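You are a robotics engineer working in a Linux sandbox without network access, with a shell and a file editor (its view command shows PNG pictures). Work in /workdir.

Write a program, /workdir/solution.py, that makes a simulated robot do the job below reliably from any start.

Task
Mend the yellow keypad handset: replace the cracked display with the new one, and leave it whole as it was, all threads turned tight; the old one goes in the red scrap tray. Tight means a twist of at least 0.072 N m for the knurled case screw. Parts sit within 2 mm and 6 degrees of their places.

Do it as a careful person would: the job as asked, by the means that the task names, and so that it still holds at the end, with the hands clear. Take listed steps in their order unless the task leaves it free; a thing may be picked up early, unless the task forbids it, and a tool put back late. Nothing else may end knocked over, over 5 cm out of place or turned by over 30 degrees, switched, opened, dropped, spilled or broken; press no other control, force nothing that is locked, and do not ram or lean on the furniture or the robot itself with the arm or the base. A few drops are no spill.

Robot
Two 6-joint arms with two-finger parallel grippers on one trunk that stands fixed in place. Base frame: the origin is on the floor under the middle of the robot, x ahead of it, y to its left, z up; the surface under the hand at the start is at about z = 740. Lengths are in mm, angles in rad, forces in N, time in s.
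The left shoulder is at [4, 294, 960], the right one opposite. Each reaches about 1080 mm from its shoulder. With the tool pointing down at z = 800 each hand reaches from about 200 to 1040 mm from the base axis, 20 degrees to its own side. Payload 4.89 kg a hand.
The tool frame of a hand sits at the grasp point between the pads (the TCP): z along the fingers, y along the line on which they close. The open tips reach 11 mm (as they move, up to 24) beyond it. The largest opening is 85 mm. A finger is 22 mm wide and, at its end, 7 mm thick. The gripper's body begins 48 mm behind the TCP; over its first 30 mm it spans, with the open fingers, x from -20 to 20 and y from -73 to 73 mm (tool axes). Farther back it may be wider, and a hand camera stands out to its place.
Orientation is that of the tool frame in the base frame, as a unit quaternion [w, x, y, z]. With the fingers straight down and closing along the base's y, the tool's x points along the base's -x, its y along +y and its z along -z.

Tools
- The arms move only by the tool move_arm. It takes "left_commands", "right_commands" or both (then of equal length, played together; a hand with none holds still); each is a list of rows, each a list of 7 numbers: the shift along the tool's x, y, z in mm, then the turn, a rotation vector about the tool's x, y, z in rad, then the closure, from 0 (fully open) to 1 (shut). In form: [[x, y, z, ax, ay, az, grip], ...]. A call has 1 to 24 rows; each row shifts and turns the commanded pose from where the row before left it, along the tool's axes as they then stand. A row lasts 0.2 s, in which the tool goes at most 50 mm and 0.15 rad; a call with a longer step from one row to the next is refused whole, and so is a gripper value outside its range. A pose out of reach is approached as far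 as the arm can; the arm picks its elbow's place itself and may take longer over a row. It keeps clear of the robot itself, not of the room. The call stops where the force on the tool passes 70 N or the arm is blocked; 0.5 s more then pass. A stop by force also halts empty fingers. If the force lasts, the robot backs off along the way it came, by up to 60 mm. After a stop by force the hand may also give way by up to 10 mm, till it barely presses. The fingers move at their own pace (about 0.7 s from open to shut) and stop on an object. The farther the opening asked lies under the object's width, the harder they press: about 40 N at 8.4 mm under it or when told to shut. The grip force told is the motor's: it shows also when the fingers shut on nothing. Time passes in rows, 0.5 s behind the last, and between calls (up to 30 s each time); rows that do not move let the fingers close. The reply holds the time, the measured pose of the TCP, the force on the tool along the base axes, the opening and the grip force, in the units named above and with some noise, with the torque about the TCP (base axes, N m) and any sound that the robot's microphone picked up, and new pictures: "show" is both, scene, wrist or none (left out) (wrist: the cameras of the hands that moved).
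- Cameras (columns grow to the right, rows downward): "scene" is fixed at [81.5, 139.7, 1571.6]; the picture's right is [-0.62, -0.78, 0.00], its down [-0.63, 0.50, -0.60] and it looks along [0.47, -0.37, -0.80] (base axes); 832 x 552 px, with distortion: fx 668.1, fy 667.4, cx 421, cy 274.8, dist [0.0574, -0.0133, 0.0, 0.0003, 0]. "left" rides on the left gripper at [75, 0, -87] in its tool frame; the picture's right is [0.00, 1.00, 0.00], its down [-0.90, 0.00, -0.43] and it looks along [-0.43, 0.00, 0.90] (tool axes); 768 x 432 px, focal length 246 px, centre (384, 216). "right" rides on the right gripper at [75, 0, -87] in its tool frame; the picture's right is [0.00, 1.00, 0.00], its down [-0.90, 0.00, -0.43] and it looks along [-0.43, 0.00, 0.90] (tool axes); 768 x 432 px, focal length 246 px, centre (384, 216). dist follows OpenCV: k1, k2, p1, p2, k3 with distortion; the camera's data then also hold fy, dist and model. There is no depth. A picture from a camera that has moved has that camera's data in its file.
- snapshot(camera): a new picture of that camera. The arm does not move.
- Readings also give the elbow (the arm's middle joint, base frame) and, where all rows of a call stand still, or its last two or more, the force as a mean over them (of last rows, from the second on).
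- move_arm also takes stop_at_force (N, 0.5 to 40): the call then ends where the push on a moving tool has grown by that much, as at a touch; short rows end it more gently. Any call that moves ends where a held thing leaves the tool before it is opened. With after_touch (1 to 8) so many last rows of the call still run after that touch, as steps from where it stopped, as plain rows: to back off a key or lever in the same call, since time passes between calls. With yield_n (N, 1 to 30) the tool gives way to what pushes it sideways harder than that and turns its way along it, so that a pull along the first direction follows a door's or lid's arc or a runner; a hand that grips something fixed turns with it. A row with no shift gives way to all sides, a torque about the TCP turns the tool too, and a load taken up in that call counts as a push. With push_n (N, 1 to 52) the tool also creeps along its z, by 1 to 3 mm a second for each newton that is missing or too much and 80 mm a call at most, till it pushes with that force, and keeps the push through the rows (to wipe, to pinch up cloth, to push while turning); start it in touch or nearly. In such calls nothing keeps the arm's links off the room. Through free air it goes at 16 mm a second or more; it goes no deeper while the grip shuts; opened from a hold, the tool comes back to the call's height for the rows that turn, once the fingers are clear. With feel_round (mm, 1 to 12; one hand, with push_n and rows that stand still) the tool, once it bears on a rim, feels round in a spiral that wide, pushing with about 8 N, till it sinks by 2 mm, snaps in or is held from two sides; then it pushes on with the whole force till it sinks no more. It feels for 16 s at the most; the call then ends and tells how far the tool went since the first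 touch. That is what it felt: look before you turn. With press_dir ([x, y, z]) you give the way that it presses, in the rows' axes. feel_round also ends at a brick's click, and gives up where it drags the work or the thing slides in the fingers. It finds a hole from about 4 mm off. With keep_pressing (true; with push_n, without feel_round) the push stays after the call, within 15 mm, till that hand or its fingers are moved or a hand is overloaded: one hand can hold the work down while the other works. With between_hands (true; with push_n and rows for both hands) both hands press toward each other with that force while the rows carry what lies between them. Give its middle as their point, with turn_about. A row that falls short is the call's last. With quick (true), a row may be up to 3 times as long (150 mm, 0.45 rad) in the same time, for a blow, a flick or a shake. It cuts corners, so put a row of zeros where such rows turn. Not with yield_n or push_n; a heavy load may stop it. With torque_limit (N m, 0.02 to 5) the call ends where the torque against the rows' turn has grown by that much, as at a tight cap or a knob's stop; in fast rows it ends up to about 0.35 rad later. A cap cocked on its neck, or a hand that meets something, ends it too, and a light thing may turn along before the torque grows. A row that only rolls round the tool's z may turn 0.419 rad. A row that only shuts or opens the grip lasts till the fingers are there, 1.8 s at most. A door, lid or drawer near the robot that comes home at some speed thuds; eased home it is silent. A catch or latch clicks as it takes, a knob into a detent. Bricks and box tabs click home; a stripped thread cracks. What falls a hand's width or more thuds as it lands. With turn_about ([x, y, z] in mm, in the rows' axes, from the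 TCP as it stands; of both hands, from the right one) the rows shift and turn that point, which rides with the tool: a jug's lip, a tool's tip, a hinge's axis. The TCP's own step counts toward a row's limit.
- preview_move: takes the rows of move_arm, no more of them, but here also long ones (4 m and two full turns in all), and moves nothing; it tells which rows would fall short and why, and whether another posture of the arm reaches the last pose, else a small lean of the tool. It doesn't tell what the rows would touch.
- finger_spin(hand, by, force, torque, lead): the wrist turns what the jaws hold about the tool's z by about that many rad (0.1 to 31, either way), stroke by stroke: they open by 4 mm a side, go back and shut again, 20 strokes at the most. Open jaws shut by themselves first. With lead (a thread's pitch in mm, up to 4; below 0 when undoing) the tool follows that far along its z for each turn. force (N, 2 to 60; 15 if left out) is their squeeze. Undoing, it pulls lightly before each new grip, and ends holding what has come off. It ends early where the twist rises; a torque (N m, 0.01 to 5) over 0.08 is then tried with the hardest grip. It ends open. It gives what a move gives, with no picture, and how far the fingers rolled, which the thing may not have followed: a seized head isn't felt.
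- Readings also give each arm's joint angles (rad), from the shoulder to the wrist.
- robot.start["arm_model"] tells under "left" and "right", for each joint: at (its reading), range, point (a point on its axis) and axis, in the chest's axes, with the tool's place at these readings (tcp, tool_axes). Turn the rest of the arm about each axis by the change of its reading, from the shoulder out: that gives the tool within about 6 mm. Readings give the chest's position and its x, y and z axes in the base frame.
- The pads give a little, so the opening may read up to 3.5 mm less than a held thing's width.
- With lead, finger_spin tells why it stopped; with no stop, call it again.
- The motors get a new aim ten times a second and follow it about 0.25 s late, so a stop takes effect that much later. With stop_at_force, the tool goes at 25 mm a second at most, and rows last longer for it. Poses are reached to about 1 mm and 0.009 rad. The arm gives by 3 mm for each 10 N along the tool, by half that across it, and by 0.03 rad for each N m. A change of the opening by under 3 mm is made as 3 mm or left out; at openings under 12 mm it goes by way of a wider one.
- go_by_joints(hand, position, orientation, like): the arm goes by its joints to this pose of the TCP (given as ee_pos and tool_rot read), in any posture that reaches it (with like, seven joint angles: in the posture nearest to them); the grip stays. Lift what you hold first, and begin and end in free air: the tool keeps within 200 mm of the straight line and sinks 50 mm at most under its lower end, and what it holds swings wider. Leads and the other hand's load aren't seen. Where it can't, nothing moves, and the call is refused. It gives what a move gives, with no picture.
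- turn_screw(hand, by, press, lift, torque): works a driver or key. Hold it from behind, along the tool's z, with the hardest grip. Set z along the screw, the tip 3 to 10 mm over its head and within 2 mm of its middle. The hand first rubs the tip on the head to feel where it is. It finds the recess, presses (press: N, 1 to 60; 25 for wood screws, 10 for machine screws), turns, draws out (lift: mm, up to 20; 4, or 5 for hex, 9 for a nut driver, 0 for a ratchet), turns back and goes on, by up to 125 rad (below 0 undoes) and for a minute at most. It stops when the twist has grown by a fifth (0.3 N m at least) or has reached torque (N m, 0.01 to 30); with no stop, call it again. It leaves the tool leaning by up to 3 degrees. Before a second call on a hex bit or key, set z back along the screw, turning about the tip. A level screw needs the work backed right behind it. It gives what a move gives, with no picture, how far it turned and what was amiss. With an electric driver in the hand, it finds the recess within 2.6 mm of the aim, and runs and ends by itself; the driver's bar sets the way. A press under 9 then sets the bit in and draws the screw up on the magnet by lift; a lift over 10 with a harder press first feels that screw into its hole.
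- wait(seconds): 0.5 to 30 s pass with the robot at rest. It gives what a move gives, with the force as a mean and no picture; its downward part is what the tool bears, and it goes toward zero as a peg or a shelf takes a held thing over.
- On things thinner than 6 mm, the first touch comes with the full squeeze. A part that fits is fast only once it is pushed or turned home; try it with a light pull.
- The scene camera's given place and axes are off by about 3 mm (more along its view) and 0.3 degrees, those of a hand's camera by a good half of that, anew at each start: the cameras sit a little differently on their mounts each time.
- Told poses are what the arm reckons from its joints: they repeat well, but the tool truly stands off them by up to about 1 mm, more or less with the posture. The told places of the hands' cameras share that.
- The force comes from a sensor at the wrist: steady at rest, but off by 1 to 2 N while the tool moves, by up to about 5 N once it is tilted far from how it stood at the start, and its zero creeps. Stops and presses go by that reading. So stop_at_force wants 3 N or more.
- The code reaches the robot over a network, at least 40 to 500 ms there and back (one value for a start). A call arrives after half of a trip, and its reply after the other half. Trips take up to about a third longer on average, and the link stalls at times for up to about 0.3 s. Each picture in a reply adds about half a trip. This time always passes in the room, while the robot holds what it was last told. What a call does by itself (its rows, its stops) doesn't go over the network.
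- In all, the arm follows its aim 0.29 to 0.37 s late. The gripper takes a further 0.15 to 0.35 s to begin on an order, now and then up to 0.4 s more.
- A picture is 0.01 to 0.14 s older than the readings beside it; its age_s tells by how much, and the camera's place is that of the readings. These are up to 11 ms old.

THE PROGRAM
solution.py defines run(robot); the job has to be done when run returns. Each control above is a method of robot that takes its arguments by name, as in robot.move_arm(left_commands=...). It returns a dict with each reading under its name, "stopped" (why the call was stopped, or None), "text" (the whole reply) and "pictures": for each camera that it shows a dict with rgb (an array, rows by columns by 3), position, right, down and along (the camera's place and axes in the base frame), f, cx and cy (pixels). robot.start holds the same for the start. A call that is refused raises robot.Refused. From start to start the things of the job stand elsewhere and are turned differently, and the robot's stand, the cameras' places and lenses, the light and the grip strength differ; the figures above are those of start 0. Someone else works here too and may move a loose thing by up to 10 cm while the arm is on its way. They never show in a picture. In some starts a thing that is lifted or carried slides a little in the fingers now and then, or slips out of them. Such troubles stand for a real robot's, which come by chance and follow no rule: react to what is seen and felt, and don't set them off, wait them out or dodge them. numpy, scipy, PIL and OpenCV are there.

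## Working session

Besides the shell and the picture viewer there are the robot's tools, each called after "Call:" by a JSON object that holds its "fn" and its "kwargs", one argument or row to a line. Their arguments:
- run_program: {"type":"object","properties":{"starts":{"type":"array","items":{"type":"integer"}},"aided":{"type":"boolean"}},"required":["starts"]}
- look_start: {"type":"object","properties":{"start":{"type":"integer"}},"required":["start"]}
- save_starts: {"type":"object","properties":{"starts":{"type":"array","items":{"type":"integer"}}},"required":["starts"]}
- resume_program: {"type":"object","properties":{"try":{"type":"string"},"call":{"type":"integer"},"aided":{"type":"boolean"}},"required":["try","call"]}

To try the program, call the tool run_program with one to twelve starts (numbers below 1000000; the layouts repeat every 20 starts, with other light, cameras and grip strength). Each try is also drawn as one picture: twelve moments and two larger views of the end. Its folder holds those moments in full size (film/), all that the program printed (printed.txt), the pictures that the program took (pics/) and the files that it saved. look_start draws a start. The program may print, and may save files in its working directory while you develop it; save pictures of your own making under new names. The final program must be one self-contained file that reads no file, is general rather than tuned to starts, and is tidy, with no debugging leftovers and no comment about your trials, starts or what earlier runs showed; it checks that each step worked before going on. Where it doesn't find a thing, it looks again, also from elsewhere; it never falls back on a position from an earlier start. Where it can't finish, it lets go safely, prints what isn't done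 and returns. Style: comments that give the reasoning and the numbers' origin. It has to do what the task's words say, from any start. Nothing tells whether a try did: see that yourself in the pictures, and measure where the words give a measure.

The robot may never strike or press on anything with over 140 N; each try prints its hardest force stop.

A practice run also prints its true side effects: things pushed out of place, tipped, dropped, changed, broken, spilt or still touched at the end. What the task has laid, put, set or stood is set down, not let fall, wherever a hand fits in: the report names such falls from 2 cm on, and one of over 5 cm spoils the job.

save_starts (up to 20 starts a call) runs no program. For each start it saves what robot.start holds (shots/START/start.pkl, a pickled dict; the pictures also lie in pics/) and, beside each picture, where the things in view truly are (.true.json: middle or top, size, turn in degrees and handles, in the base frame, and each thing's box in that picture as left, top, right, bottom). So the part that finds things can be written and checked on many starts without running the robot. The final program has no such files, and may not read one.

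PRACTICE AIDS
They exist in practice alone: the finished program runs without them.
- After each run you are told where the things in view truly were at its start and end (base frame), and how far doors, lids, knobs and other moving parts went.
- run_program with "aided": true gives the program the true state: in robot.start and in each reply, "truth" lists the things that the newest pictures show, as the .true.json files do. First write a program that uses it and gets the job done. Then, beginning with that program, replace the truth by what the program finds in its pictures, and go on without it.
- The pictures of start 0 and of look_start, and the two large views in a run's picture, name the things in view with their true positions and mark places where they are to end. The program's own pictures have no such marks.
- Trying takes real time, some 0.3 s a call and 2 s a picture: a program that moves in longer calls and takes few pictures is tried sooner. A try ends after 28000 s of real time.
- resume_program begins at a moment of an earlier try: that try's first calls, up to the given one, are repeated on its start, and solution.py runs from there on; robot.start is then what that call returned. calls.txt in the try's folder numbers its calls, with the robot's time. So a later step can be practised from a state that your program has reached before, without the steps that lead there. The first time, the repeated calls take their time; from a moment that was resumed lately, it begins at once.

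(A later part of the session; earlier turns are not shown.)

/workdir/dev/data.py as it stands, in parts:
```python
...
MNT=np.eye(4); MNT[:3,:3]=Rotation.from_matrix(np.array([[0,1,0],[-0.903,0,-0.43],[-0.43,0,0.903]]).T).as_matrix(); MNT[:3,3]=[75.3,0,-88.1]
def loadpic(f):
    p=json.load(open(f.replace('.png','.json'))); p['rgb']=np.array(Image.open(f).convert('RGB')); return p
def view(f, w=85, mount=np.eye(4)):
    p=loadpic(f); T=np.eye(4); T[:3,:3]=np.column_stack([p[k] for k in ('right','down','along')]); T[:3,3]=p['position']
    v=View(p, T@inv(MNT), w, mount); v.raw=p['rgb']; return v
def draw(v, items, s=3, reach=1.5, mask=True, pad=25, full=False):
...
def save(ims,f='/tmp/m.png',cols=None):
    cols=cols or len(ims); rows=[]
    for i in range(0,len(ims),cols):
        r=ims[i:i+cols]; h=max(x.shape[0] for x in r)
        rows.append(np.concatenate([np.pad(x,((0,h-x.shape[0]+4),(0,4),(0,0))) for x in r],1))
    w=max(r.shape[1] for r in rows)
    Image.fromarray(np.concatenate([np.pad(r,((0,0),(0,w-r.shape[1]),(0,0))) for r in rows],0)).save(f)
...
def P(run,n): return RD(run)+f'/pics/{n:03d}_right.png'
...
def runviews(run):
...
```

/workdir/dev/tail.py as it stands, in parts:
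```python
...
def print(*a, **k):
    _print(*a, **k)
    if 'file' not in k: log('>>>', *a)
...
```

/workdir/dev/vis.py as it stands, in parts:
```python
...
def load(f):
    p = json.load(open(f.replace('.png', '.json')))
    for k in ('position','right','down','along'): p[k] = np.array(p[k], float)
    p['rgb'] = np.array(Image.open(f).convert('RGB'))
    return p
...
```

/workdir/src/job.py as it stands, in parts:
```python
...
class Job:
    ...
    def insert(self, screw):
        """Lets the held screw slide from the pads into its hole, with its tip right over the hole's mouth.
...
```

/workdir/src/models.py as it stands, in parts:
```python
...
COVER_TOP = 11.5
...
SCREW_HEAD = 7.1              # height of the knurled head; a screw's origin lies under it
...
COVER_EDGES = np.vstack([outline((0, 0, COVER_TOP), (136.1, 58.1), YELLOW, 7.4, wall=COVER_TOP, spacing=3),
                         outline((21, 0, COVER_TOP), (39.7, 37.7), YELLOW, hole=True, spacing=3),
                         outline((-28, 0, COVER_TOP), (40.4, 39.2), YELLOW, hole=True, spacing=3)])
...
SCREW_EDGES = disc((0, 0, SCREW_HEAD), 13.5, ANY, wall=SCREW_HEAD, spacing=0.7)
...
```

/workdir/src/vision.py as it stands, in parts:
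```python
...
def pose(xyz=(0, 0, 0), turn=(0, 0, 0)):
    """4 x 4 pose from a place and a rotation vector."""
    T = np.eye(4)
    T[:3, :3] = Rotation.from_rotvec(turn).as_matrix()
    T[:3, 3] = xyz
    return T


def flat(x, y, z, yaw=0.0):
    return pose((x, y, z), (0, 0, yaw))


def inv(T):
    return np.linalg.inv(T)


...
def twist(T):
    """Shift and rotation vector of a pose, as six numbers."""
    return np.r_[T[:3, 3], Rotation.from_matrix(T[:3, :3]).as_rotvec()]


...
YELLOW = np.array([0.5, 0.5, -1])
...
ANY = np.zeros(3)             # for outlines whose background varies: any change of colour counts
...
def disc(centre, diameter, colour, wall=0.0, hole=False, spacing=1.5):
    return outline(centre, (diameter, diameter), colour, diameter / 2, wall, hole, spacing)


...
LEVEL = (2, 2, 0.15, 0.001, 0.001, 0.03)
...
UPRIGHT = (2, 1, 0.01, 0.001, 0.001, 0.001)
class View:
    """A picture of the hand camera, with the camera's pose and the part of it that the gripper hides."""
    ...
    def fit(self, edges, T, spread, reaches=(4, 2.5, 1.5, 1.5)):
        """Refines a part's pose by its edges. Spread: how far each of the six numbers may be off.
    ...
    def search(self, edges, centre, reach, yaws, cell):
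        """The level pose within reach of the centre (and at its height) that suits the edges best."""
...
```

```bash
cd /workdir; cat dev/tail.py dev/mkdev.py dev/mk.py dev/mkx.py dev/data.py dev/show.sh; ls runs | tail -30; ls runs/043*; cat runs/043*/printed.txt
```

```text
# ---- development logging
import pickle, time, traceback, inspect
np.set_printoptions(suppress=True, precision=2, linewidth=220)
RESUME = None
_log = open('debug.txt', 'w')
def log(*a):
    print(*a, file=_log, flush=True)
def p6(T):
    t = twist(T); return '[%.2f %.2f %.2f | %.0f %.0f %.0f]' % (*t[:3], *(t[3:] * 1000))
def who():
    return '<'.join(f.function for f in inspect.stack(0)[2:7] if f.function not in ('go', '_go', '_fit', 'wrapped', 'call', 'run', '<module>', '_run', 'arrive', '_look'))
class Spy:
    def __init__(s, robot):
        s.robot, s.start, s.Refused, s.n = robot, robot.start, robot.Refused, (RESUME[1] if RESUME else 0)
    def move_arm(s, **k):
        r = s.robot.move_arm(**k); s.n += 1
        notes = [l for l in r['text'].split('\n') if l and not l.startswith(('left_', 'right_', 'chest', 'time_s', 'right joints', 'left joints'))]
        side = 'right' if 'right_commands' in k else 'left'
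        w, x, y, z = r[side + '_tool_rot']; T = pose(r[side + '_ee_pos'], Rotation.from_quat([x, y, z, w]).as_rotvec()) @ FLIP
        log(f"#{s.n} t={r['time_s']} {who()} n={len(k[side + '_commands'])} {p6(T)} F={r.get(side + '_mean force', r[side + '_force'])} Tz={r[side + '_ft_torque'][2]} w={r[side + '_width']} ff={r[side + '_finger_force']} q7={r[side + '_joint angles'][6]} {[n[:110] for n in notes] or ''}")
        return r
    def snapshot(s, **k):
        r = s.robot.snapshot(**k); s.n += 1
        log(f"#{s.n} PIC {who()}")
        if r.get('truth'):
            log('      truth:', '; '.join(f"{t['name'][-12:]} {t['centre'][0]:.0f},{t['centre'][1]:.0f},{(t.get('foot_top_z') or [0])[0]:.0f} y{t['yaw'] + 90:.0f} t{t.get('tilt')}" for t in r['truth'] if 'centre' in t and any(n in t['name'] for n in ('display', 'cover', 'screw', 'keypad', 'earpiece', 'body', 'tray', 'spares'))))
        return r
_names = {len(v): k for k, v in list(globals().items()) if k.endswith('_EDGES')}
_fit0 = View.fit
def _fit(s, edges, T, spread, *a, **k):
    R, q = _fit0(s, edges, T, spread, *a, **k)
    log(f"      fit {_names.get(len(edges), len(edges))} {[n for n in ('LEVEL', 'SEATED', 'LOOSE', 'IN_PADS', 'UPRIGHT') if globals()[n] is spread]} {p6(R)} q={q:.2f} d={p6(inv(T) @ R)}")
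    return R, q
View.fit = _fit
_cal0 = calibrate
def calibrate(*a):
    m, T, q = _cal0(*a); log('      calibrate mount', p6(m), 'at', p6(T), 'q=%.2f' % q); return m, T, q
_print = print
def print(*a, **k):
    _print(*a, **k)
    if 'file' not in k: log('>>>', *a)
_steps0 = Job.steps
def _state(job):
    things = {t.name: t for t in [*vars(job).values(), *job.screws] if isinstance(t, Thing)}
    return things
def _steps(job):
    out = []
    for i, (name, f) in enumerate(_steps0(job)):
        def wrapped(f=f, i=i):
            h = job.hand
            if h.rows: h.go()
            st = dict(step=i, bench=job.bench, mount=h.mount, aim=h.aim, closure=h.closure, things={n: (t.at, t.edges) for n, t in _state(job).items()})
            pickle.dump(st, open(f'state_{job.robot.n}.pkl', 'wb')); log(f'==== step {i} at call {job.robot.n}')
            f()
        out.append((name, wrapped))
    if RESUME:
        st = pickle.loads(STATE); h = job.hand
        job.bench, h.mount, h.aim, h.closure = st['bench'], st['mount'], st['aim'], st['closure']
        if h.mount is not None and np.linalg.norm(h.mount[:3, 3]) < 20:
            h.mount = pose(Rotation.from_rotvec((-0.3487, -0.3485, 1.5423)).as_matrix().T @ np.array([75, 0, -88.0])) @ h.mount
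        for n, t in _state(job).items():
            t.at = st['things'][n][0]
        if job.new.at is None and job.board.at is not None: job.new.at = job.board.at @ job.new.stand
        job.handset.period = np.pi
        job.handset.edges = {1: COVER_EDGES, 2: COVER_EDGES, 3: COVER_EDGES, 4: BODY_EDGES, 5: BODY_EDGES, 6: BODY_EDGES, 7: SHELL_EDGES, 8: COVER_EDGES}.get(st['step'], job.handset.edges)
        out = out[st['step']:RESUME[2]]
    return out
Job.steps = _steps
_run = run
def run(robot):
    try: _run(Spy(robot))
    except Exception: log(traceback.format_exc()); raise
"""python dev/mkdev.py [run call [laststep]] [extra.py]"""
import sys,subprocess,glob,pickle
a=sys.argv[1:]; extra=[x for x in a if x.endswith('.py')]; a=[x for x in a if not x.endswith('.py')]
t=open('/workdir/dev/tail.py').read()
if a:
    f=glob.glob(f'/workdir/runs/{a[0]}/**/state_{a[1]}.pkl',recursive=True)[0]
    t=t.replace('RESUME = None',f'RESUME = ({a[0]!r}, {a[1]}, {a[2] if len(a)>2 else None})\nSTATE = {open(f,"rb").read()!r}')
open('/tmp/tail.py','w').write(t)
subprocess.run(['python','dev/mk.py','src/vision.py','src/models.py','src/hand.py','src/job.py','/tmp/tail.py',*extra],cwd='/workdir')
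import sys,re
"""build solution.py from src modules (+ optional dev tails)"""
parts=[]
for f in sys.argv[1:]:
    s=open(f).read()
    s=re.sub(r'^from (vision|models|hand|job) import \*\n','',s,flags=re.M)
    parts.append(s.strip('\n')+'\n')
open('/workdir/solution.py','w').write('\n\n'.join(parts))
"""python dev/mkx.py run state_call x.py : experiment build with STATE"""
import sys,subprocess
open('/tmp/st.py','w').write('STATE = %r\n'%open(f'/workdir/runs/{sys.argv[1]}/state_{sys.argv[2]}.pkl','rb').read())
subprocess.run(['python','dev/mk.py','src/vision.py','src/models.py','src/hand.py','dev/xh.py','/tmp/st.py',*sys.argv[3:]],cwd='/workdir')
import sys, json, glob, re, numpy as np, cv2
from PIL import Image
sys.path.insert(0,'/workdir/src')
from vision import *
MNT=np.eye(4); MNT[:3,:3]=Rotation.from_matrix(np.array([[0,1,0],[-0.903,0,-0.43],[-0.43,0,0.903]]).T).as_matrix(); MNT[:3,3]=[75.3,0,-88.1]
def loadpic(f):
    p=json.load(open(f.replace('.png','.json'))); p['rgb']=np.array(Image.open(f).convert('RGB')); return p
def view(f, w=85, mount=np.eye(4)):
    p=loadpic(f); T=np.eye(4); T[:3,:3]=np.column_stack([p[k] for k in ('right','down','along')]); T[:3,3]=p['position']
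    v=View(p, T@inv(MNT), w, mount); v.raw=p['rgb']; return v
def draw(v, items, s=3, reach=1.5, mask=True, pad=25, full=False):
    im=cv2.resize(v.raw,None,fx=s,fy=s,interpolation=cv2.INTER_CUBIC)
    if mask:
        cs,_=cv2.findContours(cv2.resize(v.free.astype(np.uint8),None,fx=s,fy=s,interpolation=0),cv2.RETR_LIST,cv2.CHAIN_APPROX_NONE); cv2.drawContours(im,cs,-1,(255,0,255),1)
    A=[]
    for e,T in items:
        pts,ac,pl,fo=v.find_edges(e,T,reach)
        if not len(pts): continue
        at=v.project(apply(T,pts)); A.append(at); m=np.sum((at-pl)*ac,1)
        for a,f,mm in zip(at,fo,m):
            cv2.circle(im,tuple(np.round(((a+0.5)*s-0.5)*16).astype(int)),20,(0,255,0) if f and abs(mm)<0.7 else (255,0,0),-1,cv2.LINE_AA,4)
    if A and not full:
        A=np.vstack(A); lo=np.maximum(A.min(0)-pad,0).astype(int)*s; hi=(A.max(0)+pad).astype(int)*s
        im=im[lo[1]:hi[1],lo[0]:hi[0]]
    return im
def ortho(v,T,z,half=(80,40),res=0.125,grid=10):
    u=np.arange(half[0],-half[0]-1e-6,-res); w=np.arange(half[1],-half[1]-1e-6,-res)
    U,V=np.meshgrid(u,w,indexing='ij'); px=v.project(apply(T,np.stack([U,V,np.full_like(U,z)],-1))).astype(np.float32)
    im=cv2.remap(v.raw,px[...,0],px[...,1],cv2.INTER_CUBIC); ov=im.copy()
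    for a in np.arange(-(half[0]//grid)*grid,half[0]+1,grid):
        r=int(round((half[0]-a)/res)); cv2.line(ov,(0,r),(im.shape[1],r),(255,0,255),1); cv2.putText(im,str(int(a)),(2,r-2),0,0.4,(0,255,255),1)
    for a in np.arange(-(half[1]//grid)*grid,half[1]+1,grid):
        r=int(round((half[1]-a)/res)); cv2.line(ov,(r,0),(r,im.shape[0]),(255,0,255),1); cv2.putText(im,str(int(a)),(r+2,12),0,0.4,(0,255,255),1)
    return cv2.addWeighted(im,0.7,ov,0.3,0)
def save(ims,f='/tmp/m.png',cols=None):
    cols=cols or len(ims); rows=[]
    for i in range(0,len(ims),cols):
        r=ims[i:i+cols]; h=max(x.shape[0] for x in r)
        rows.append(np.concatenate([np.pad(x,((0,h-x.shape[0]+4),(0,4),(0,0))) for x in r],1))
    w=max(r.shape[1] for r in rows)
    Image.fromarray(np.concatenate([np.pad(r,((0,0),(0,w-r.shape[1]),(0,0))) for r in rows],0)).save(f)
def RD(run):
    return glob.glob(f'/workdir/runs/{run:03d}_*')[0] if isinstance(run,int) else f'/workdir/runs/{run}'
def P(run,n): return RD(run)+f'/pics/{n:03d}_right.png'
import pickle
def runviews(run):
    d=RD(run)
    pics=sorted(f for f in glob.glob(d+'/pics/*_right.png') if not f.endswith('000_right.png'))
    pics.sort(key=lambda f:int(f.split('/')[-1].split('_')[0]))
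    st=sorted(glob.glob(d+'/state_*.pkl'),key=lambda f:int(f.split('_')[-1][:-4]))
    mount=pickle.load(open(st[-1],'rb'))['mount']
    out={}; w=85; L=open(d+'/debug.txt').read().split('\n'); rows=[]
    for i,l in enumerate(L):
        m=re.search(r' w=([\d.]+)',l)
        if m: w=float(m.group(1))
        m=re.match(r'#(\d+) PIC (.*)',l)
        if m: rows.append((int(m.group(1)),m.group(2),w,L[i+1] if 'truth' in L[i+1] else ''))
    for (n,who,w,t),f in zip(rows,pics[len(pics)-len(rows):]):
        out[n]=(lambda f=f,w=w: view(f,w,mount)); out[n].who=who; out[n].truth=t; out[n].file=f
    return out
#!/bin/bash
# show.sh run from_pattern [to_pattern]
awk "/$2/,${3:-0}" runs/$1/debug.txt | sed -e 's/; d case screw[^;]*//g' -e 's/; cked display[^;]*//' -e 's/; spares.*//' -e 's/; screw block.*//' -e 's/<fasten<fasten_screws//' -e 's/<fasten_screws//' -e "s/\['stopped in row .* as much as was asked.*/TOUCH/" | grep -v '^      fit' | cut -c1-220
025_start27
026_start28
026_start29
026_start30
026_start31
026_start32
026_start33
026_start34
026_start35
026_start36
026_start37
026_start38
026_start39
027_start37
028_start37
029_start37
030_start37
031_start37
032_start37
033_start34
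034_start34
035_start34
036_start34
037_start34
038_start34
039_start34
040_start34
041_start34
042_start34
043_start34
calls.txt
debug.txt
film
film.png
pics
printed.txt
solution.py
state_142.pkl
   insert [  0.07   0.03 -25.45]
   stands [ 0.65 -0.09  2.8 ] 0.609375
lower screw: twist 0.096 N m after 32.2 rad
lower screw: head -0.0 mm against before
   lies [ 0.36 -0.45  0.04] [-0.78  2.43  1.01] 0.9695652173913043 [-0.01 -0.01 -0.01 -0.01 -0.   -0.    0.01]
True True
   insert [ -0.12   0.13 -25.64]
   stands [ 0.48 -0.11  2.8 ] 0.84375
upper screw: twist 0.092 N m after 31.8 rad
upper screw: head -0.3 mm against before
   lies [ 0.05  0.37 -0.09] [ 0.05  2.63 -4.58] 0.9565217391304348 [-0.01 -0.01 -0.01 -0.01 -0.01  0.    0.  ]
True True
   stands [ 0.68  0.19 -0.  ] 0.828125
lower screw: twist 0.105 N m after 1.4 rad
done: turn the case screws tight
```

```bash
cd /workdir; python - <<'E'
s=open('dev/data.py').read()
s=s.replace('''def view(f, w=85, mount=np.eye(4)):
    p=loadpic(f); T=np.eye(4); T[:3,:3]=np.column_stack([p[k] for k in ('right','down','along')]); T[:3,3]=p['position']
    v=View(p, T@inv(MNT), w, mount); v.raw=p['rgb']; return v''','''def view(f, w=85, mount=None, tcp=None):
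    p=loadpic(f); T=np.eye(4); T[:3,:3]=np.column_stack([p[k] for k in ('right','down','along')]); T[:3,3]=p['position']
    tool=T@inv(MNT)
    if tcp is not None: tool[:3,3]=tcp
    if mount is not None and np.linalg.norm(mount[:3, 3]) < 20:
        mount = pose(Rotation.from_rotvec((-0.3487, -0.3485, 1.5423)).as_matrix().T @ np.array([75, 0, -88.0])) @ mount
    v=View(p, tool, w, mount); v.raw=p['rgb']; return v''')
s=s.replace('''out={}; w=85; L=''','''out={}; w=85; tcp=None; L=''')
s=s.replace('''        if m: w=float(m.group(1))
''','''        if m: w=float(m.group(1)); tcp=[float(x) for x in re.search(r'n=\\d+ \\[(\\S+) (\\S+) (\\S+) ',l).groups()]
''')
s=s.replace("if 'truth' in L[i+1] else ''))","if 'truth' in L[i+1] else '',tcp))")
s=s.replace("for (n,who,w,t),f in","for (n,who,w,t,tcp),f in").replace("lambda f=f,w=w: view(f,w,mount)","lambda f=f,w=w,tcp=tcp: view(f,w,mount,tcp)")
open('dev/data.py','w').write(s)
E
grep -n -A3 'PIC visit' runs/043_start34/debug.txt | cut -c1-250
```

```text
(no output)
```

```bash
cd /workdir; grep -n -A3 'PIC' runs/043_start34/debug.txt | grep -v truth | cut -c1-200 | head -80
```

```text
3:#144 PIC look<look<locate<take_screw<fasten
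5-      fit BLOCK_EDGES ['LEVEL'] [634.40 -359.79 739.50 | -0 -0 5] q=1.00 d=[0.89 -0.24 0.04 | -0 -0 5]
6-#145 t=304.1 locate<take_screw<fasten n=3 [633.50 -378.90 811.00 | -4 -2 4] F=[0.1, 0.3, 0.1] Tz=0.0 w=22.0 ff=0.0 q7=-0.166 
7:#146 PIC look<look<locate<take_screw<fasten
9-      fit SCREW_EDGES ['LEVEL'] [633.45 -379.19 751.45 | -0 -0 6] q=1.00 d=[-0.16 -0.04 -0.01 | -0 -0 0]
10-#147 t=306.1 take_screw<fasten<fasten_screws n=5 [633.50 -378.70 785.20 | 4 -7 -1565] F=[-0.1, 0.6, -0.1] Tz=0.01 w=22.0 ff=0.1 q7=1.401 
--
14:#151 PIC look<bring<insert<fasten<fasten_screws
16-      fit SCREW_EDGES ['UPRIGHT'] [672.37 -209.79 786.35 | 7 -2 -1565] q=0.92 d=[0.07 0.03 -0.00 | -0 0 0]
17-      fit COVER_EDGES ['LEVEL'] [733.81 -210.04 761.33 | 0 0 8] q=0.98 d=[0.59 -0.04 -0.13 | 0 0 3]
--
23:#156 PIC look<look<visit<stands<fasten
25-      fit COVER_EDGES ['LEVEL'] [733.79 -210.17 761.32 | 0 0 7] q=0.97 d=[-0.03 -0.13 -0.14 | 0 0 -1]
26-      fit SCREW_EDGES ['UPRIGHT'] [673.44 -210.68 775.76 | 0 0 7] q=0.61 d=[0.65 -0.09 -0.00 | 0 0 0]
--
54:#181 PIC look<look<lies_right<fasten_screws
56-      fit COVER_EDGES ['SEATED'] [734.15 -210.62 761.50 | -1 2 1] q=0.97 d=[0.36 -0.45 0.04 | -1 2 -6]
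57->>>    lies [ 0.36 -0.45  0.04] [-0.78  2.43  1.01] 0.9695652173913043 [-0.01 -0.01 -0.01 -0.01 -0.   -0.    0.01]
--
60:#183 PIC look<look<locate<take_screw<fasten
62-      fit BLOCK_EDGES ['LEVEL'] [633.76 -359.31 739.47 | 0 -0 2] q=1.00 d=[-0.64 0.49 0.01 | 0 -0 -3]
63-#184 t=396.8 locate<take_screw<fasten n=3 [632.70 -338.50 811.30 | 2 -2 -4] F=[0.5, 0.1, 0.2] Tz=0.0 w=22.0 ff=0.0 q7=-0.089 
64:#185 PIC look<look<locate<take_screw<fasten
66-      fit SCREW_EDGES ['LEVEL'] [633.76 -338.83 751.46 | 0 -0 -3] q=1.00 d=[1.67 -0.52 -0.00 | 0 -0 0]
67-#186 t=398.7 take_screw<fasten<fasten_screws n=5 [633.90 -338.40 784.90 | -2 2 -1574] F=[-0.4, 0.1, 0.1] Tz=0.01 w=22.0 ff=0.0 q7=1.482 
--
71:#190 PIC look<bring<insert<fasten<fasten_screws
73-      fit SCREW_EDGES ['UPRIGHT'] [795.10 -209.78 786.16 | 2 -2 -1564] q=0.93 d=[-0.12 0.13 -0.00 | -0 0 0]
74-      fit COVER_EDGES ['LEVEL'] [734.46 -210.68 761.53 | -0 0 3] q=0.97 d=[0.67 -0.52 0.07 | -0 0 -4]
--
78:#193 PIC look<look<visit<stands<fasten
80-      fit COVER_EDGES ['LEVEL'] [734.19 -210.55 761.54 | 0 0 3] q=0.94 d=[-0.27 0.13 0.08 | 0 0 -0]
81-      fit SCREW_EDGES ['UPRIGHT'] [795.67 -210.49 775.76 | 0 -0 3] q=0.84 d=[0.48 -0.11 -0.00 | 0 -0 -0]
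--
108:#217 PIC look<look<lies_right<fasten_screws
110-      fit COVER_EDGES ['SEATED'] [734.24 -210.18 761.37 | 0 3 -5] q=0.96 d=[0.05 0.37 -0.09 | 0 3 -7]
111->>>    lies [ 0.05  0.37 -0.09] [ 0.05  2.63 -4.58] 0.9565217391304348 [-0.01 -0.01 -0.01 -0.01 -0.01  0.    0.  ]
--
114:#219 PIC look<look<visit<stands<fasten_screws
116-      fit COVER_EDGES ['LEVEL'] [734.31 -210.09 761.30 | 0 0 -2] q=0.95 d=[0.13 0.46 -0.16 | 0 0 -5]
117-      fit SCREW_EDGES ['UPRIGHT'] [673.99 -209.76 772.96 | -0 0 -2] q=0.83 d=[0.68 0.19 -0.00 | -0 0 0]
```

```bash
cd /workdir; cat > /tmp/a.py <<'E'
import sys; sys.path.insert(0,'/workdir/dev')
from data import *
from models import *
V=runviews(43)
ims=[]
for n,T in ((156,flat(673.44,-210.68,775.76)),(193,flat(795.67,-210.49,775.76)),(219,flat(673.99,-209.76,772.96))):
    v=V[n]()
    ims.append(draw(v,[(SCREW_EDGES,T)],s=8,pad=22))
    ims.append(draw(v,[(SCREW_EDGES,T)],s=2,pad=100))
save(ims[0::2]+ims[1::2],cols=3)
E
python /tmp/a.py
```

```text
(no output)
```

View /tmp/m.png

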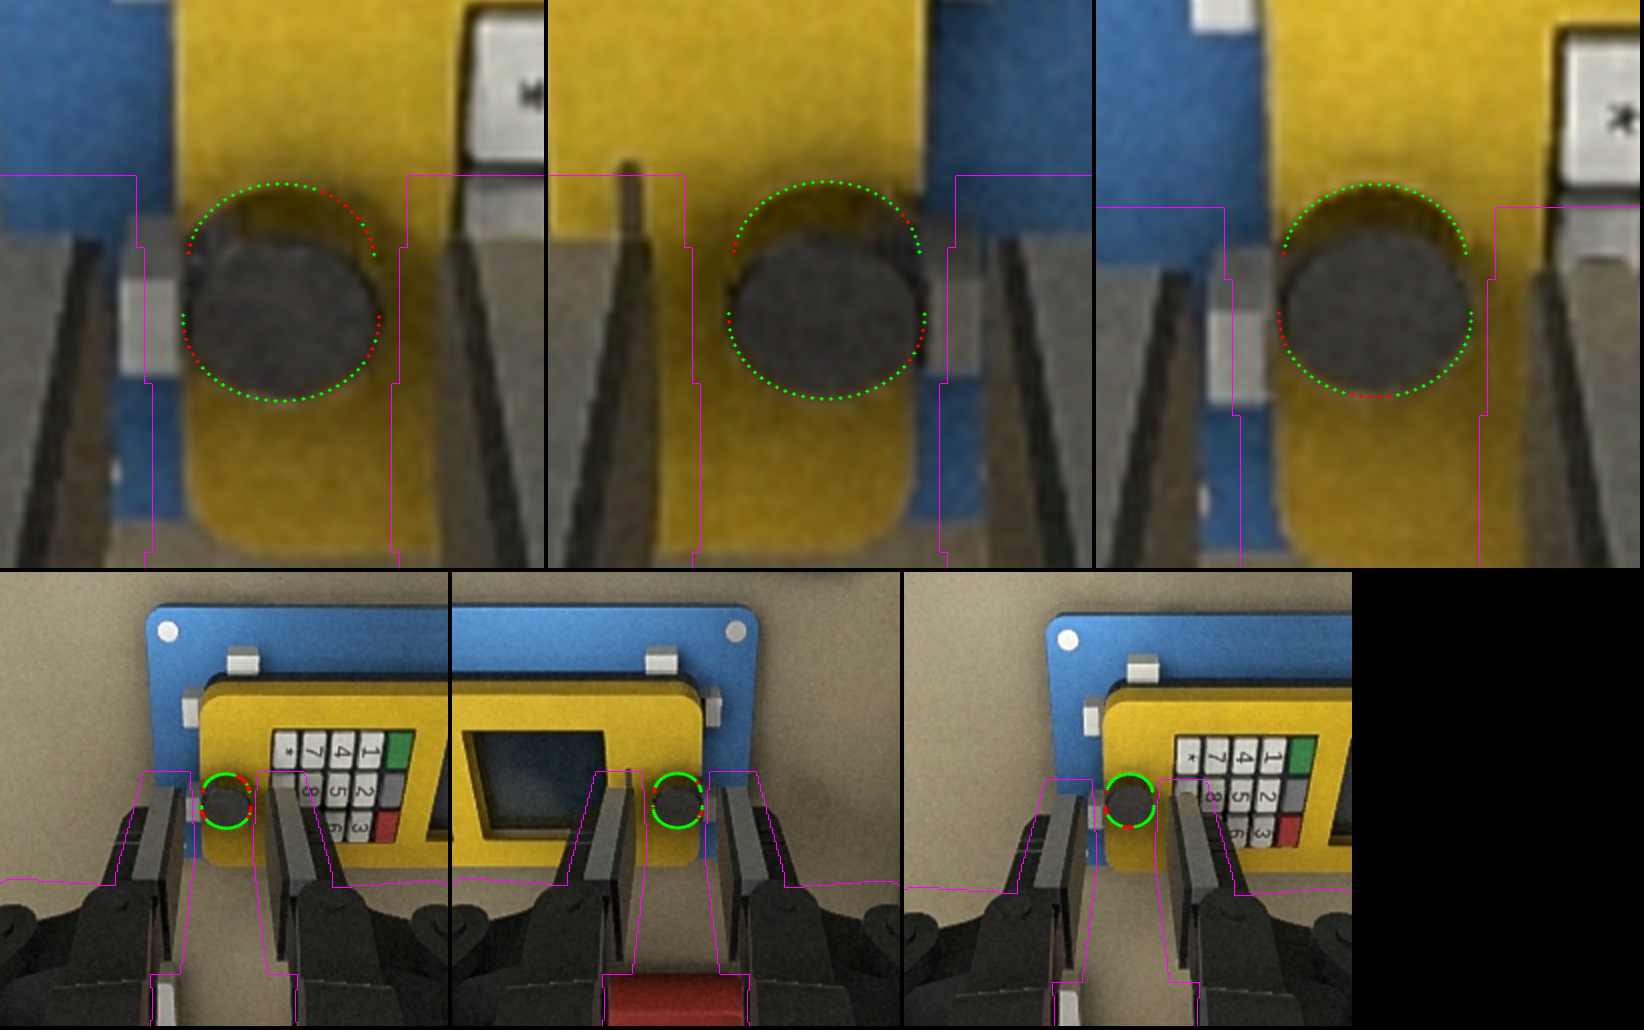

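```bash
cd /workdir; cat > /tmp/a.py <<'E'
import sys; sys.path.insert(0,'/workdir/dev')
from data import *
from models import *
np.set_printoptions(suppress=True,precision=2)
V=runviews(43)
ims=[]
for n,T in ((156,flat(672.79,-210.6,775.76)),(193,flat(795.19,-210.4,775.76)),(219,flat(673.31,-209.96,772.96))):
    v=V[n]()
    for name,E in (('any',disc((0,0,SCREW_HEAD),13.5,ANY,spacing=.7)),('y13.5',disc((0,0,SCREW_HEAD),13.5,-YELLOW,spacing=.7)),('y13',disc((0,0,SCREW_HEAD),13,-YELLOW,spacing=.7)),('y12.6',disc((0,0,SCREW_HEAD),12.6,-YELLOW,spacing=.7))):
        R,q=v.fit(E,T,UPRIGHT); print(n,name,twist(inv(T)@R)[:3],q)
        if name=='y13': ims.append(draw(v,[(E,R)],s=8,pad=22))
save(ims,cols=3)
E
python /tmp/a.py; tail -30 runs/040_start34/debug.txt | cut -c1-220; ls runs/040_start34/pics
```

```text
156 any [ 0.23  0.17 -0.  ] 0.5
156 y13.5 [0.89 0.   0.  ] 0.78125
156 y13 [1.2 0.  0. ] 0.6833333333333333
156 y12.6 [1.44 0.   0.  ] 0.5666666666666667
193 any [0.22 0.01 0.  ] 0.765625
193 y13.5 [ 0.31 -0.02 -0.  ] 0.75
193 y13 [ 0.06 -0.08  0.  ] 0.7333333333333333
193 y12.6 [-0.2  -0.06  0.  ] 0.5333333333333333
219 any [ 0.86  0.35 -0.  ] 0.6875
219 y13.5 [ 0.79  0.4  -0.  ] 0.796875
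219 y13 [0.79 0.25 0.  ] 0.7
219 y12.6 [1.1  0.12 0.  ] 0.5833333333333334
185_right.json
185_right.png
187_right.json
187_right.png
190_right.json
190_right.png
191_right.json
191_right.png
194_right.json
194_right.png
201_right.json
201_right.png
204_right.json
204_right.png
205_right.json
205_right.pngtail: cannot open 'runs/040_start34/debug.txt' for reading: No such file or directory
```

View /tmp/m.png

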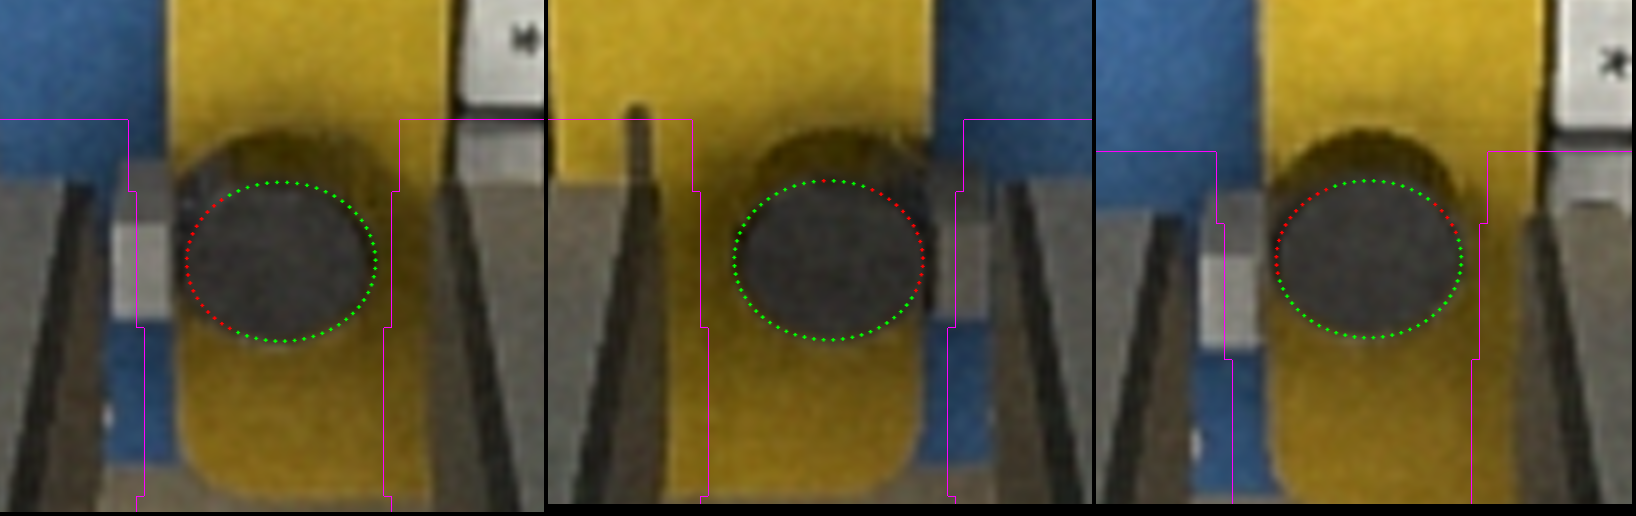

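```bash
cd /workdir; cat runs/040_start34/printed.txt | cut -c1-250; cat runs/040_start34/calls.txt | tail -8 | cut -c1-200; python - <<'E'
import sys; sys.path.insert(0,'/workdir/dev')
from data import *
ims=[]
for n in (191,194,204,205):
    im=np.array(Image.open(P(40,n)).convert('RGB'))[110:330,270:500]
    ims.append(cv2.resize(im,None,fx=3,fy=3,interpolation=cv2.INTER_CUBIC))
save(ims,cols=2)
E
```

```text
OFF (0, 0) err thread [0.8 0.2] err cover [1.32 0.61] z 805.3 [0.  0.4 0.3]
  display 755,-210,764 y0 t0; retainer 735,-210,765 y0 t0; nt cover 736,-210,768 y0 t0; se screw 674,-210,778 y-47 t0; se screw 634,-339,753 y54 t0; set body 735,-210,762 y0 t0
    seen [673.98 -209.38 776.56 | 0 0 0] 0.8297872340425532
    shut [673.80 -210.00 801.80 | -4 -2 -1576] F [-0.48  0.16  0.4 ] Tz 0.02 w 13.6
      display 755,-210,764 y0 t0; retainer 735,-210,765 y0 t0; nt cover 736,-210,768 y0 t0; se screw 675,-210,778 y-47 t0; se screw 634,-339,753 y54 t0; set body 735,-210,762 y0 t0
OFF (0.8, 0) err thread [ 1.12 -0.32] err cover [ 1.32 -0.5 ] z 805.3 [ 0.   0.5 -0.3]
  display 755,-210,764 y0 t0; retainer 735,-210,765 y0 t0; nt cover 736,-210,768 y0 t0; se screw 677,-210,777 y-58 t31; se screw 634,-339,753 y54 t0; set body 735,-210,762 y0 t0
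    seen [673.45 -208.87 776.56 | -0 -0 -0] 0.30612244897959184
163 330.1 s move_arm
164 331.5 s move_arm
165 333.2 s move_arm
166 333.3 s snapshot
167 335.0 s move_arm
168 336.7 s move_arm
169 336.8 s snapshot
170 337.0 s snapshot
```

View /tmp/m.png

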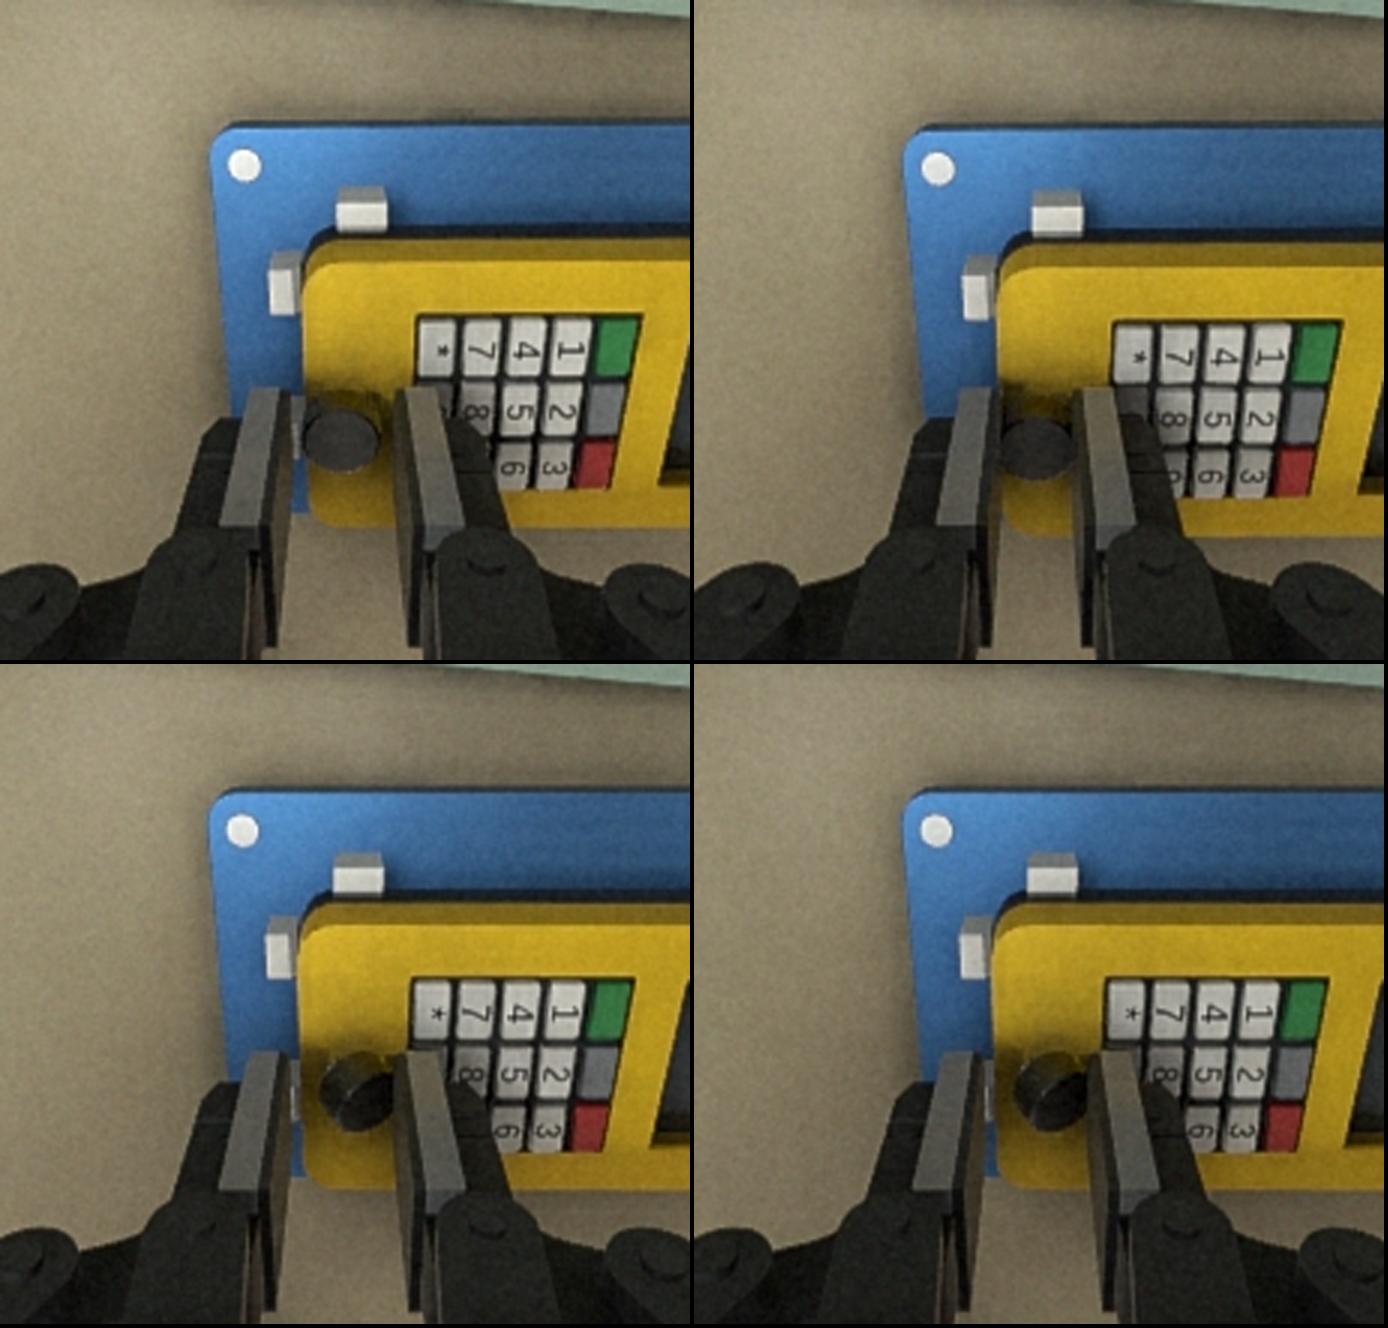

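```bash
cd /workdir; cat > /tmp/a.py <<'E'
import sys; sys.path.insert(0,'/workdir/dev')
from data import *
from models import *
np.set_printoptions(suppress=True,precision=2)
V=runviews(43)
M=(('sil',SCREW_EDGES),('y13.5',disc((0,0,SCREW_HEAD),13.5,-YELLOW,spacing=.7)),('y14',disc((0,0,SCREW_HEAD),14,-YELLOW,spacing=.7)),('y14.3',disc((0,0,SCREW_HEAD),14.3,-YELLOW,spacing=.7)))
for n,T in ((156,flat(672.79,-210.6,775.76)),(193,flat(795.19,-210.4,775.76)),(219,flat(673.31,-209.96,772.96))):
    v=V[n]()
    for name,E in M:
        R,q=v.fit(E,T,UPRIGHT); print(n,name,twist(inv(T)@R)[:3],q)
mount=pickle.load(open('runs/026_start34/state_142.pkl','rb'))['mount']
for n in (191,204):
    v=view(P(40,n),22,mount)
    H,q=v.fit(COVER_EDGES,flat(734,-210,761.4),LEVEL); print(twist(H),q)
    T=H@flat(-61,0,COVER_TOP+2.8)
    for name,E in M:
        R,q=v.fit(E,T,UPRIGHT); print(n,name,twist(inv(T)@R)[:3],q)
E
python /tmp/a.py
```

```text
156 sil [ 0.64 -0.09 -0.  ] 0.609375
156 y13.5 [0.89 0.   0.  ] 0.78125
156 y14 [ 0.68  0.17 -0.  ] 0.6875
156 y14.3 [ 0.51  0.29 -0.  ] 0.5588235294117647
193 sil [ 0.48 -0.09 -0.  ] 0.859375
193 y13.5 [ 0.31 -0.02 -0.  ] 0.75
193 y14 [ 0.56  0.13 -0.  ] 0.59375
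193 y14.3 [ 0.71  0.23 -0.  ] 0.5294117647058824
219 sil [ 0.68  0.19 -0.  ] 0.828125
219 y13.5 [ 0.79  0.4  -0.  ] 0.796875
219 y14 [ 0.74  0.68 -0.  ] 0.640625
219 y14.3 [ 0.71  0.85 -0.  ] 0.6323529411764706
[ 734.43 -209.69  761.21    0.      0.      0.  ] 0.9271844660194175
191 sil [-0.45 -0.48  0.  ] 0.84375
191 y13.5 [ 0.2  -0.53  0.  ] 0.71875
191 y14 [-0.14 -0.42  0.  ] 0.609375
191 y14.3 [-0.43 -0.31  0.  ] 0.5294117647058824
[ 734.08 -209.35  761.19    0.      0.      0.  ] 0.9219512195121952
204 sil [-0.95  0.14 -0.  ] 0.38181818181818183
204 y13.5 [ 3.01 -0.45  0.  ] 0.42857142857142855
204 y14 [ 2.71 -0.4   0.  ] 0.375
204 y14.3 [-0.15  0.59 -0.  ] 0.21311475409836064
```

```bash
cd /workdir; grep -l -i 'left the tool\|slipped' runs/*/printed.txt runs/*/debug.txt 2>/dev/null; grep -i -h 'left the tool\|slipped' runs/*/printed.txt | cut -c1-200; ls runs | wc -l; for d in runs/026*; do echo $d $(grep -c . $d/printed.txt) $(tail -1 $d/calls.txt); done
```

```text
runs/006_start0/printed.txt
runs/013_start22/printed.txt
runs/019_start26/printed.txt
runs/020_start23/printed.txt
runs/020_start27/printed.txt
runs/023_start27/printed.txt
runs/026_start30/printed.txt
runs/013_start22/debug.txt
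runs/019_start26/debug.txt
runs/020_start23/debug.txt
runs/020_start27/debug.txt
runs/023_start27/debug.txt
runs/026_start30/debug.txt
up t=25.4 p=[ 473.6 -209.8  831.2] c=[ 474.  -210.   831.2] rot=[0.004 0.002 0.004] F=[ 0.9  0.4 -0.6] T=[-0.06  0.11 -0.01] w=0.0 ff=29.5 stop=stopped in row 2 (right hand): the held thing left the t
stopped: stopped in row 3 (right hand): the held thing left the tool; the commanded pose is now the measured one. Not done: fit the new display
cracked display: stopped in row 4 (right hand): the held thing left the tool; the commanded pose is now the measured one
cracked display: stopped in row 1 (right hand): the held thing left the tool; the commanded pose is now the measured one
cracked display: stopped in row 1 (right hand): the held thing left the tool; the commanded pose is now the measured one
mishap stopped in row 1 (right hand): the held thing left the tool; the commanded pose is now the measured one
mishap stopped in row 1 (right hand): the held thing left the tool; the commanded pose is now the measured one
lower screw: stopped in row 6 (right hand): the held thing left the tool; the commanded pose is now the measured one
57
runs/026_start28 26 240 562.0 s move_arm
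runs/026_start29 26 223 496.3 s move_arm
runs/026_start30 27 235 492.8 s move_arm
runs/026_start31 26 223 506.7 s move_arm
runs/026_start32 26 35 115.9 s move_arm
runs/026_start33 29 242 524.0 s move_arm
runs/026_start34 26 217 482.8 s move_arm
runs/026_start35 27 226 494.6 s move_arm
runs/026_start36 6 35 101.4 s move_arm
runs/026_start37 37 287 655.1 s move_arm
runs/026_start38 27 229 487.0 s move_arm
runs/026_start39 27 234 546.1 s move_arm
```

```bash
cd /workdir; grep -n -B12 -A25 'left the tool' runs/026_start30/debug.txt | cut -c1-330 | head -70
```

```text
306-==== step 8 at call 145
307-#146 t=300.4 locate<take_screw<fasten n=9 [536.00 -410.70 812.20 | 0 -0 6] F=[-0.4, -0.6, 0.1] Tz=0.0 w=22.4 ff=0.0 q7=-0.271 
308-#147 PIC look<look<locate<take_screw<fasten
309-      truth: new display 655,-260,762 y0 t0; lay retainer 635,-260,762 y0 t0; keypad 607,-260,767 y0 t0;  front cover 635,-260,762 y0 t0; d case screw 536,-430,746 y58 t0; d case screw 535,-390,746 y58 t0; cked display 675,-440,744 y0 t0; screw block 535,-410,740 y0 t0; d scrap tray 675,-440,740 y0 t0; handset body 635,-260,
310-      fit BLOCK_EDGES ['LEVEL'] [535.76 -410.36 739.85 | -0 -0 3] q=1.00 d=[-0.08 0.14 -0.01 | -0 -0 -1]
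311-#148 t=301.8 locate<take_screw<fasten n=3 [536.60 -430.30 812.00 | 0 -0 6] F=[0.1, -0.5, 0.2] Tz=0.0 w=22.4 ff=0.0 q7=-0.312 
312-#149 PIC look<look<locate<take_screw<fasten
313-      truth: new display 655,-260,762 y0 t0; lay retainer 635,-260,762 y0 t0; keypad 607,-260,767 y0 t0;  front cover 635,-260,762 y0 t0; d case screw 536,-430,746 y58 t0; d case screw 535,-390,746 y58 t0; cked display 675,-440,744 y0 t0; screw block 535,-410,740 y0 t0; d scrap tray 675,-440,740 y0 t0; handset body 635,-260,
314-      fit SCREW_EDGES ['LEVEL'] [536.39 -430.64 751.85 | 0 -0 3] q=1.00 d=[-0.07 -0.06 -0.01 | 0 -0 0]
315-#150 t=303.6 take_screw<fasten<fasten_screws n=5 [536.20 -430.90 785.40 | 2 7 -1571] F=[-0.1, -0.3, 0.1] Tz=0.0 w=22.4 ff=0.0 q7=1.262 
316-#151 t=305.0 lower<take_screw<fasten<fasten_screws n=3 [536.30 -430.70 777.20 | 2 4 -1568] F=[-0.1, -0.7, 0.8] Tz=0.0 w=22.4 ff=0.1 q7=1.257 
317-#152 t=308.9 take_screw<fasten<fasten_screws n=7 [536.20 -430.70 777.30 | 0 4 0] F=[0.2, -0.6, 0.6] Tz=0.01 w=13.6 ff=33.7 q7=-0.307 
318:#153 t=310.4 bring<enter<fasten n=14 [536.20 -430.80 808.70 | -2 2 0] F=[-0.3, 0.4, 0.1] Tz=0.0 w=0.0 ff=27.2 q7=-0.307 ['stopped in row 6 (right hand): the held thing left the tool; the commanded pose is now the measured one']
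319:>>> lower screw: stopped in row 6 (right hand): the held thing left the tool; the commanded pose is now the measured one
320-#154 t=313.1 locate<take_screw<fasten n=6 [535.60 -410.30 811.50 | 0 4 0] F=[0.2, -0.7, -0.3] Tz=0.0 w=22.0 ff=0.1 q7=-0.264 
321-#155 PIC look<look<locate<take_screw<fasten
322-      truth: new display 655,-260,762 y0 t0; lay retainer 635,-260,762 y0 t0; keypad 607,-260,767 y0 t0;  front cover 635,-260,762 y0 t0; d case screw 536,-430,746 y59 t0; d case screw 536,-390,746 y59 t0; cked display 675,-440,744 y0 t0; screw block 535,-410,740 y0 t0; d scrap tray 675,-440,740 y0 t0; handset body 635,-260,
323-      fit BLOCK_EDGES ['LEVEL'] [536.14 -410.61 739.88 | -0 -0 10] q=1.00 d=[0.38 -0.25 0.01 | -0 -0 7]
324-#156 t=314.5 locate<take_screw<fasten n=3 [536.60 -431.10 811.80 | 0 4 8] F=[-0.3, -0.1, 0.2] Tz=0.01 w=22.0 ff=0.0 q7=-0.316 
325-#157 PIC look<look<locate<take_screw<fasten
326-      truth: new display 655,-260,762 y0 t0; lay retainer 635,-260,762 y0 t0; keypad 607,-260,767 y0 t0;  front cover 635,-260,762 y0 t0; d case screw 536,-430,746 y59 t0; d case screw 536,-390,746 y59 t0; cked display 675,-440,744 y0 t0; screw block 535,-410,740 y0 t0; d scrap tray 675,-440,740 y0 t0; handset body 635,-260,
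327-      fit SCREW_EDGES ['LEVEL'] [537.09 -430.87 751.86 | 0 -0 7] q=1.00 d=[0.42 0.23 -0.01 | 0 -0 0]
328-#158 t=316.3 take_screw<fasten<fasten_screws n=5 [537.00 -430.60 785.40 | 2 4 -1568] F=[0.3, -1.2, 0.3] Tz=0.01 w=22.0 ff=0.1 q7=1.258 
329-#159 t=317.5 lower<take_screw<fasten<fasten_screws n=3 [537.20 -430.80 777.10 | 2 4 -1564] F=[-0.4, -1.3, 0.9] Tz=0.01 w=22.0 ff=0.0 q7=1.255 
330-#160 t=321.4 take_screw<fasten<fasten_screws n=7 [537.10 -430.80 777.20 | 0 4 10] F=[-0.3, -0.3, 0.7] Tz=0.01 w=13.6 ff=34.0 q7=-0.316 
331-#161 t=324.7 bring<enter<fasten n=13 [574.00 -261.10 811.80 | 4 2 0] F=[-0.3, -1.2, 0.1] Tz=0.0 w=13.6 ff=34.2 q7=0.047 
332-#162 PIC look<bring<enter<fasten<fasten_screws
333-      truth: new display 655,-260,762 y0 t0; lay retainer 635,-260,762 y0 t0; keypad 607,-260,767 y0 t0; iece capsule 682,-260,767 y0 t0;  front cover 635,-260,762 y0 t0; d case screw 574,-261,781 y60 t0; d case screw 536,-390,746 y60 t0; cked display 675,-440,744 y0 t0; handset body 635,-260,752 y0 t0; screw block 537,-410,
334-      fit SCREW_EDGES ['IN_PADS'] [574.88 -261.29 786.44 | 4 3 0] q=0.81 d=[0.93 -0.29 -0.01 | 0 1 -0]
335-      fit COVER_EDGES ['LEVEL'] [635.23 -260.56 761.86 | -0 0 5] q=0.78 d=[0.01 0.21 0.00 | -0 0 3]
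336-      fit COVER_EDGES ['LEVEL'] [634.90 -257.19 761.87 | 0 -0 70] q=0.51 d=[-0.36 -0.38 0.01 | 0 -0 -33]
337-#163 t=326.3 dab<enter<fasten<fasten_screws n=3 [574.20 -253.80 809.70 | 2 2 0] F=[0.0, -1.1, 0.2] Tz=0.0 w=13.6 ff=33.9 q7=0.061 
338-#164 t=328.2 lower<dab<enter<fasten n=9 [574.10 -254.00 803.90 | 2 2 0] F=[0.1, -0.7, 0.3] Tz=0.01 w=13.6 ff=34.0 q7=0.061 ['stopped in row 7 (right hand): the force on the tool changed by as much as was asked; the commanded pose now l']
339-#165 t=329.4 press<dab<enter<fasten n=3 [574.10 -254.20 803.80 | 2 2 0] F=[-0.13, -1.37, 3.11] Tz=0.0 w=13.6 ff=34.4 q7=0.061 
340->>>    enter [  0.     0.   -25.34] [  0.93  -0.29 -25.36] [  0.     0.   -24.44]
341-#166 t=330.7 dab<enter<fasten<fasten_screws n=3 [574.50 -260.60 806.70 | 2 2 0] F=[-0.4, -0.5, 0.1] Tz=-0.01 w=13.6 ff=33.4 q7=0.047 
342-#167 t=332.4 lower<dab<enter<fasten n=8 [574.60 -260.50 801.70 | 2 2 0] F=[0.0, -0.3, 0.4] Tz=0.0 w=13.6 ff=34.0 q7=0.047 ['stopped in row 6 (right hand): the force on the tool changed by as much as was asked; the commanded pose now l']
343-#168 t=333.7 press<dab<enter<fasten n=3 [574.60 -260.50 801.70 | 0 2 0] F=[-0.54, -0.16, 2.86] Tz=-0.01 w=13.6 ff=33.6 q7=0.049 
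344-#169 t=335.7 tighten<fasten<fasten_screws n=7 [574.70 -260.40 801.30 | 6 0 -2899] F=[-0.6, -0.7, 3.1] Tz=0.01 w=13.6 ff=34.4 q7=2.946 
```

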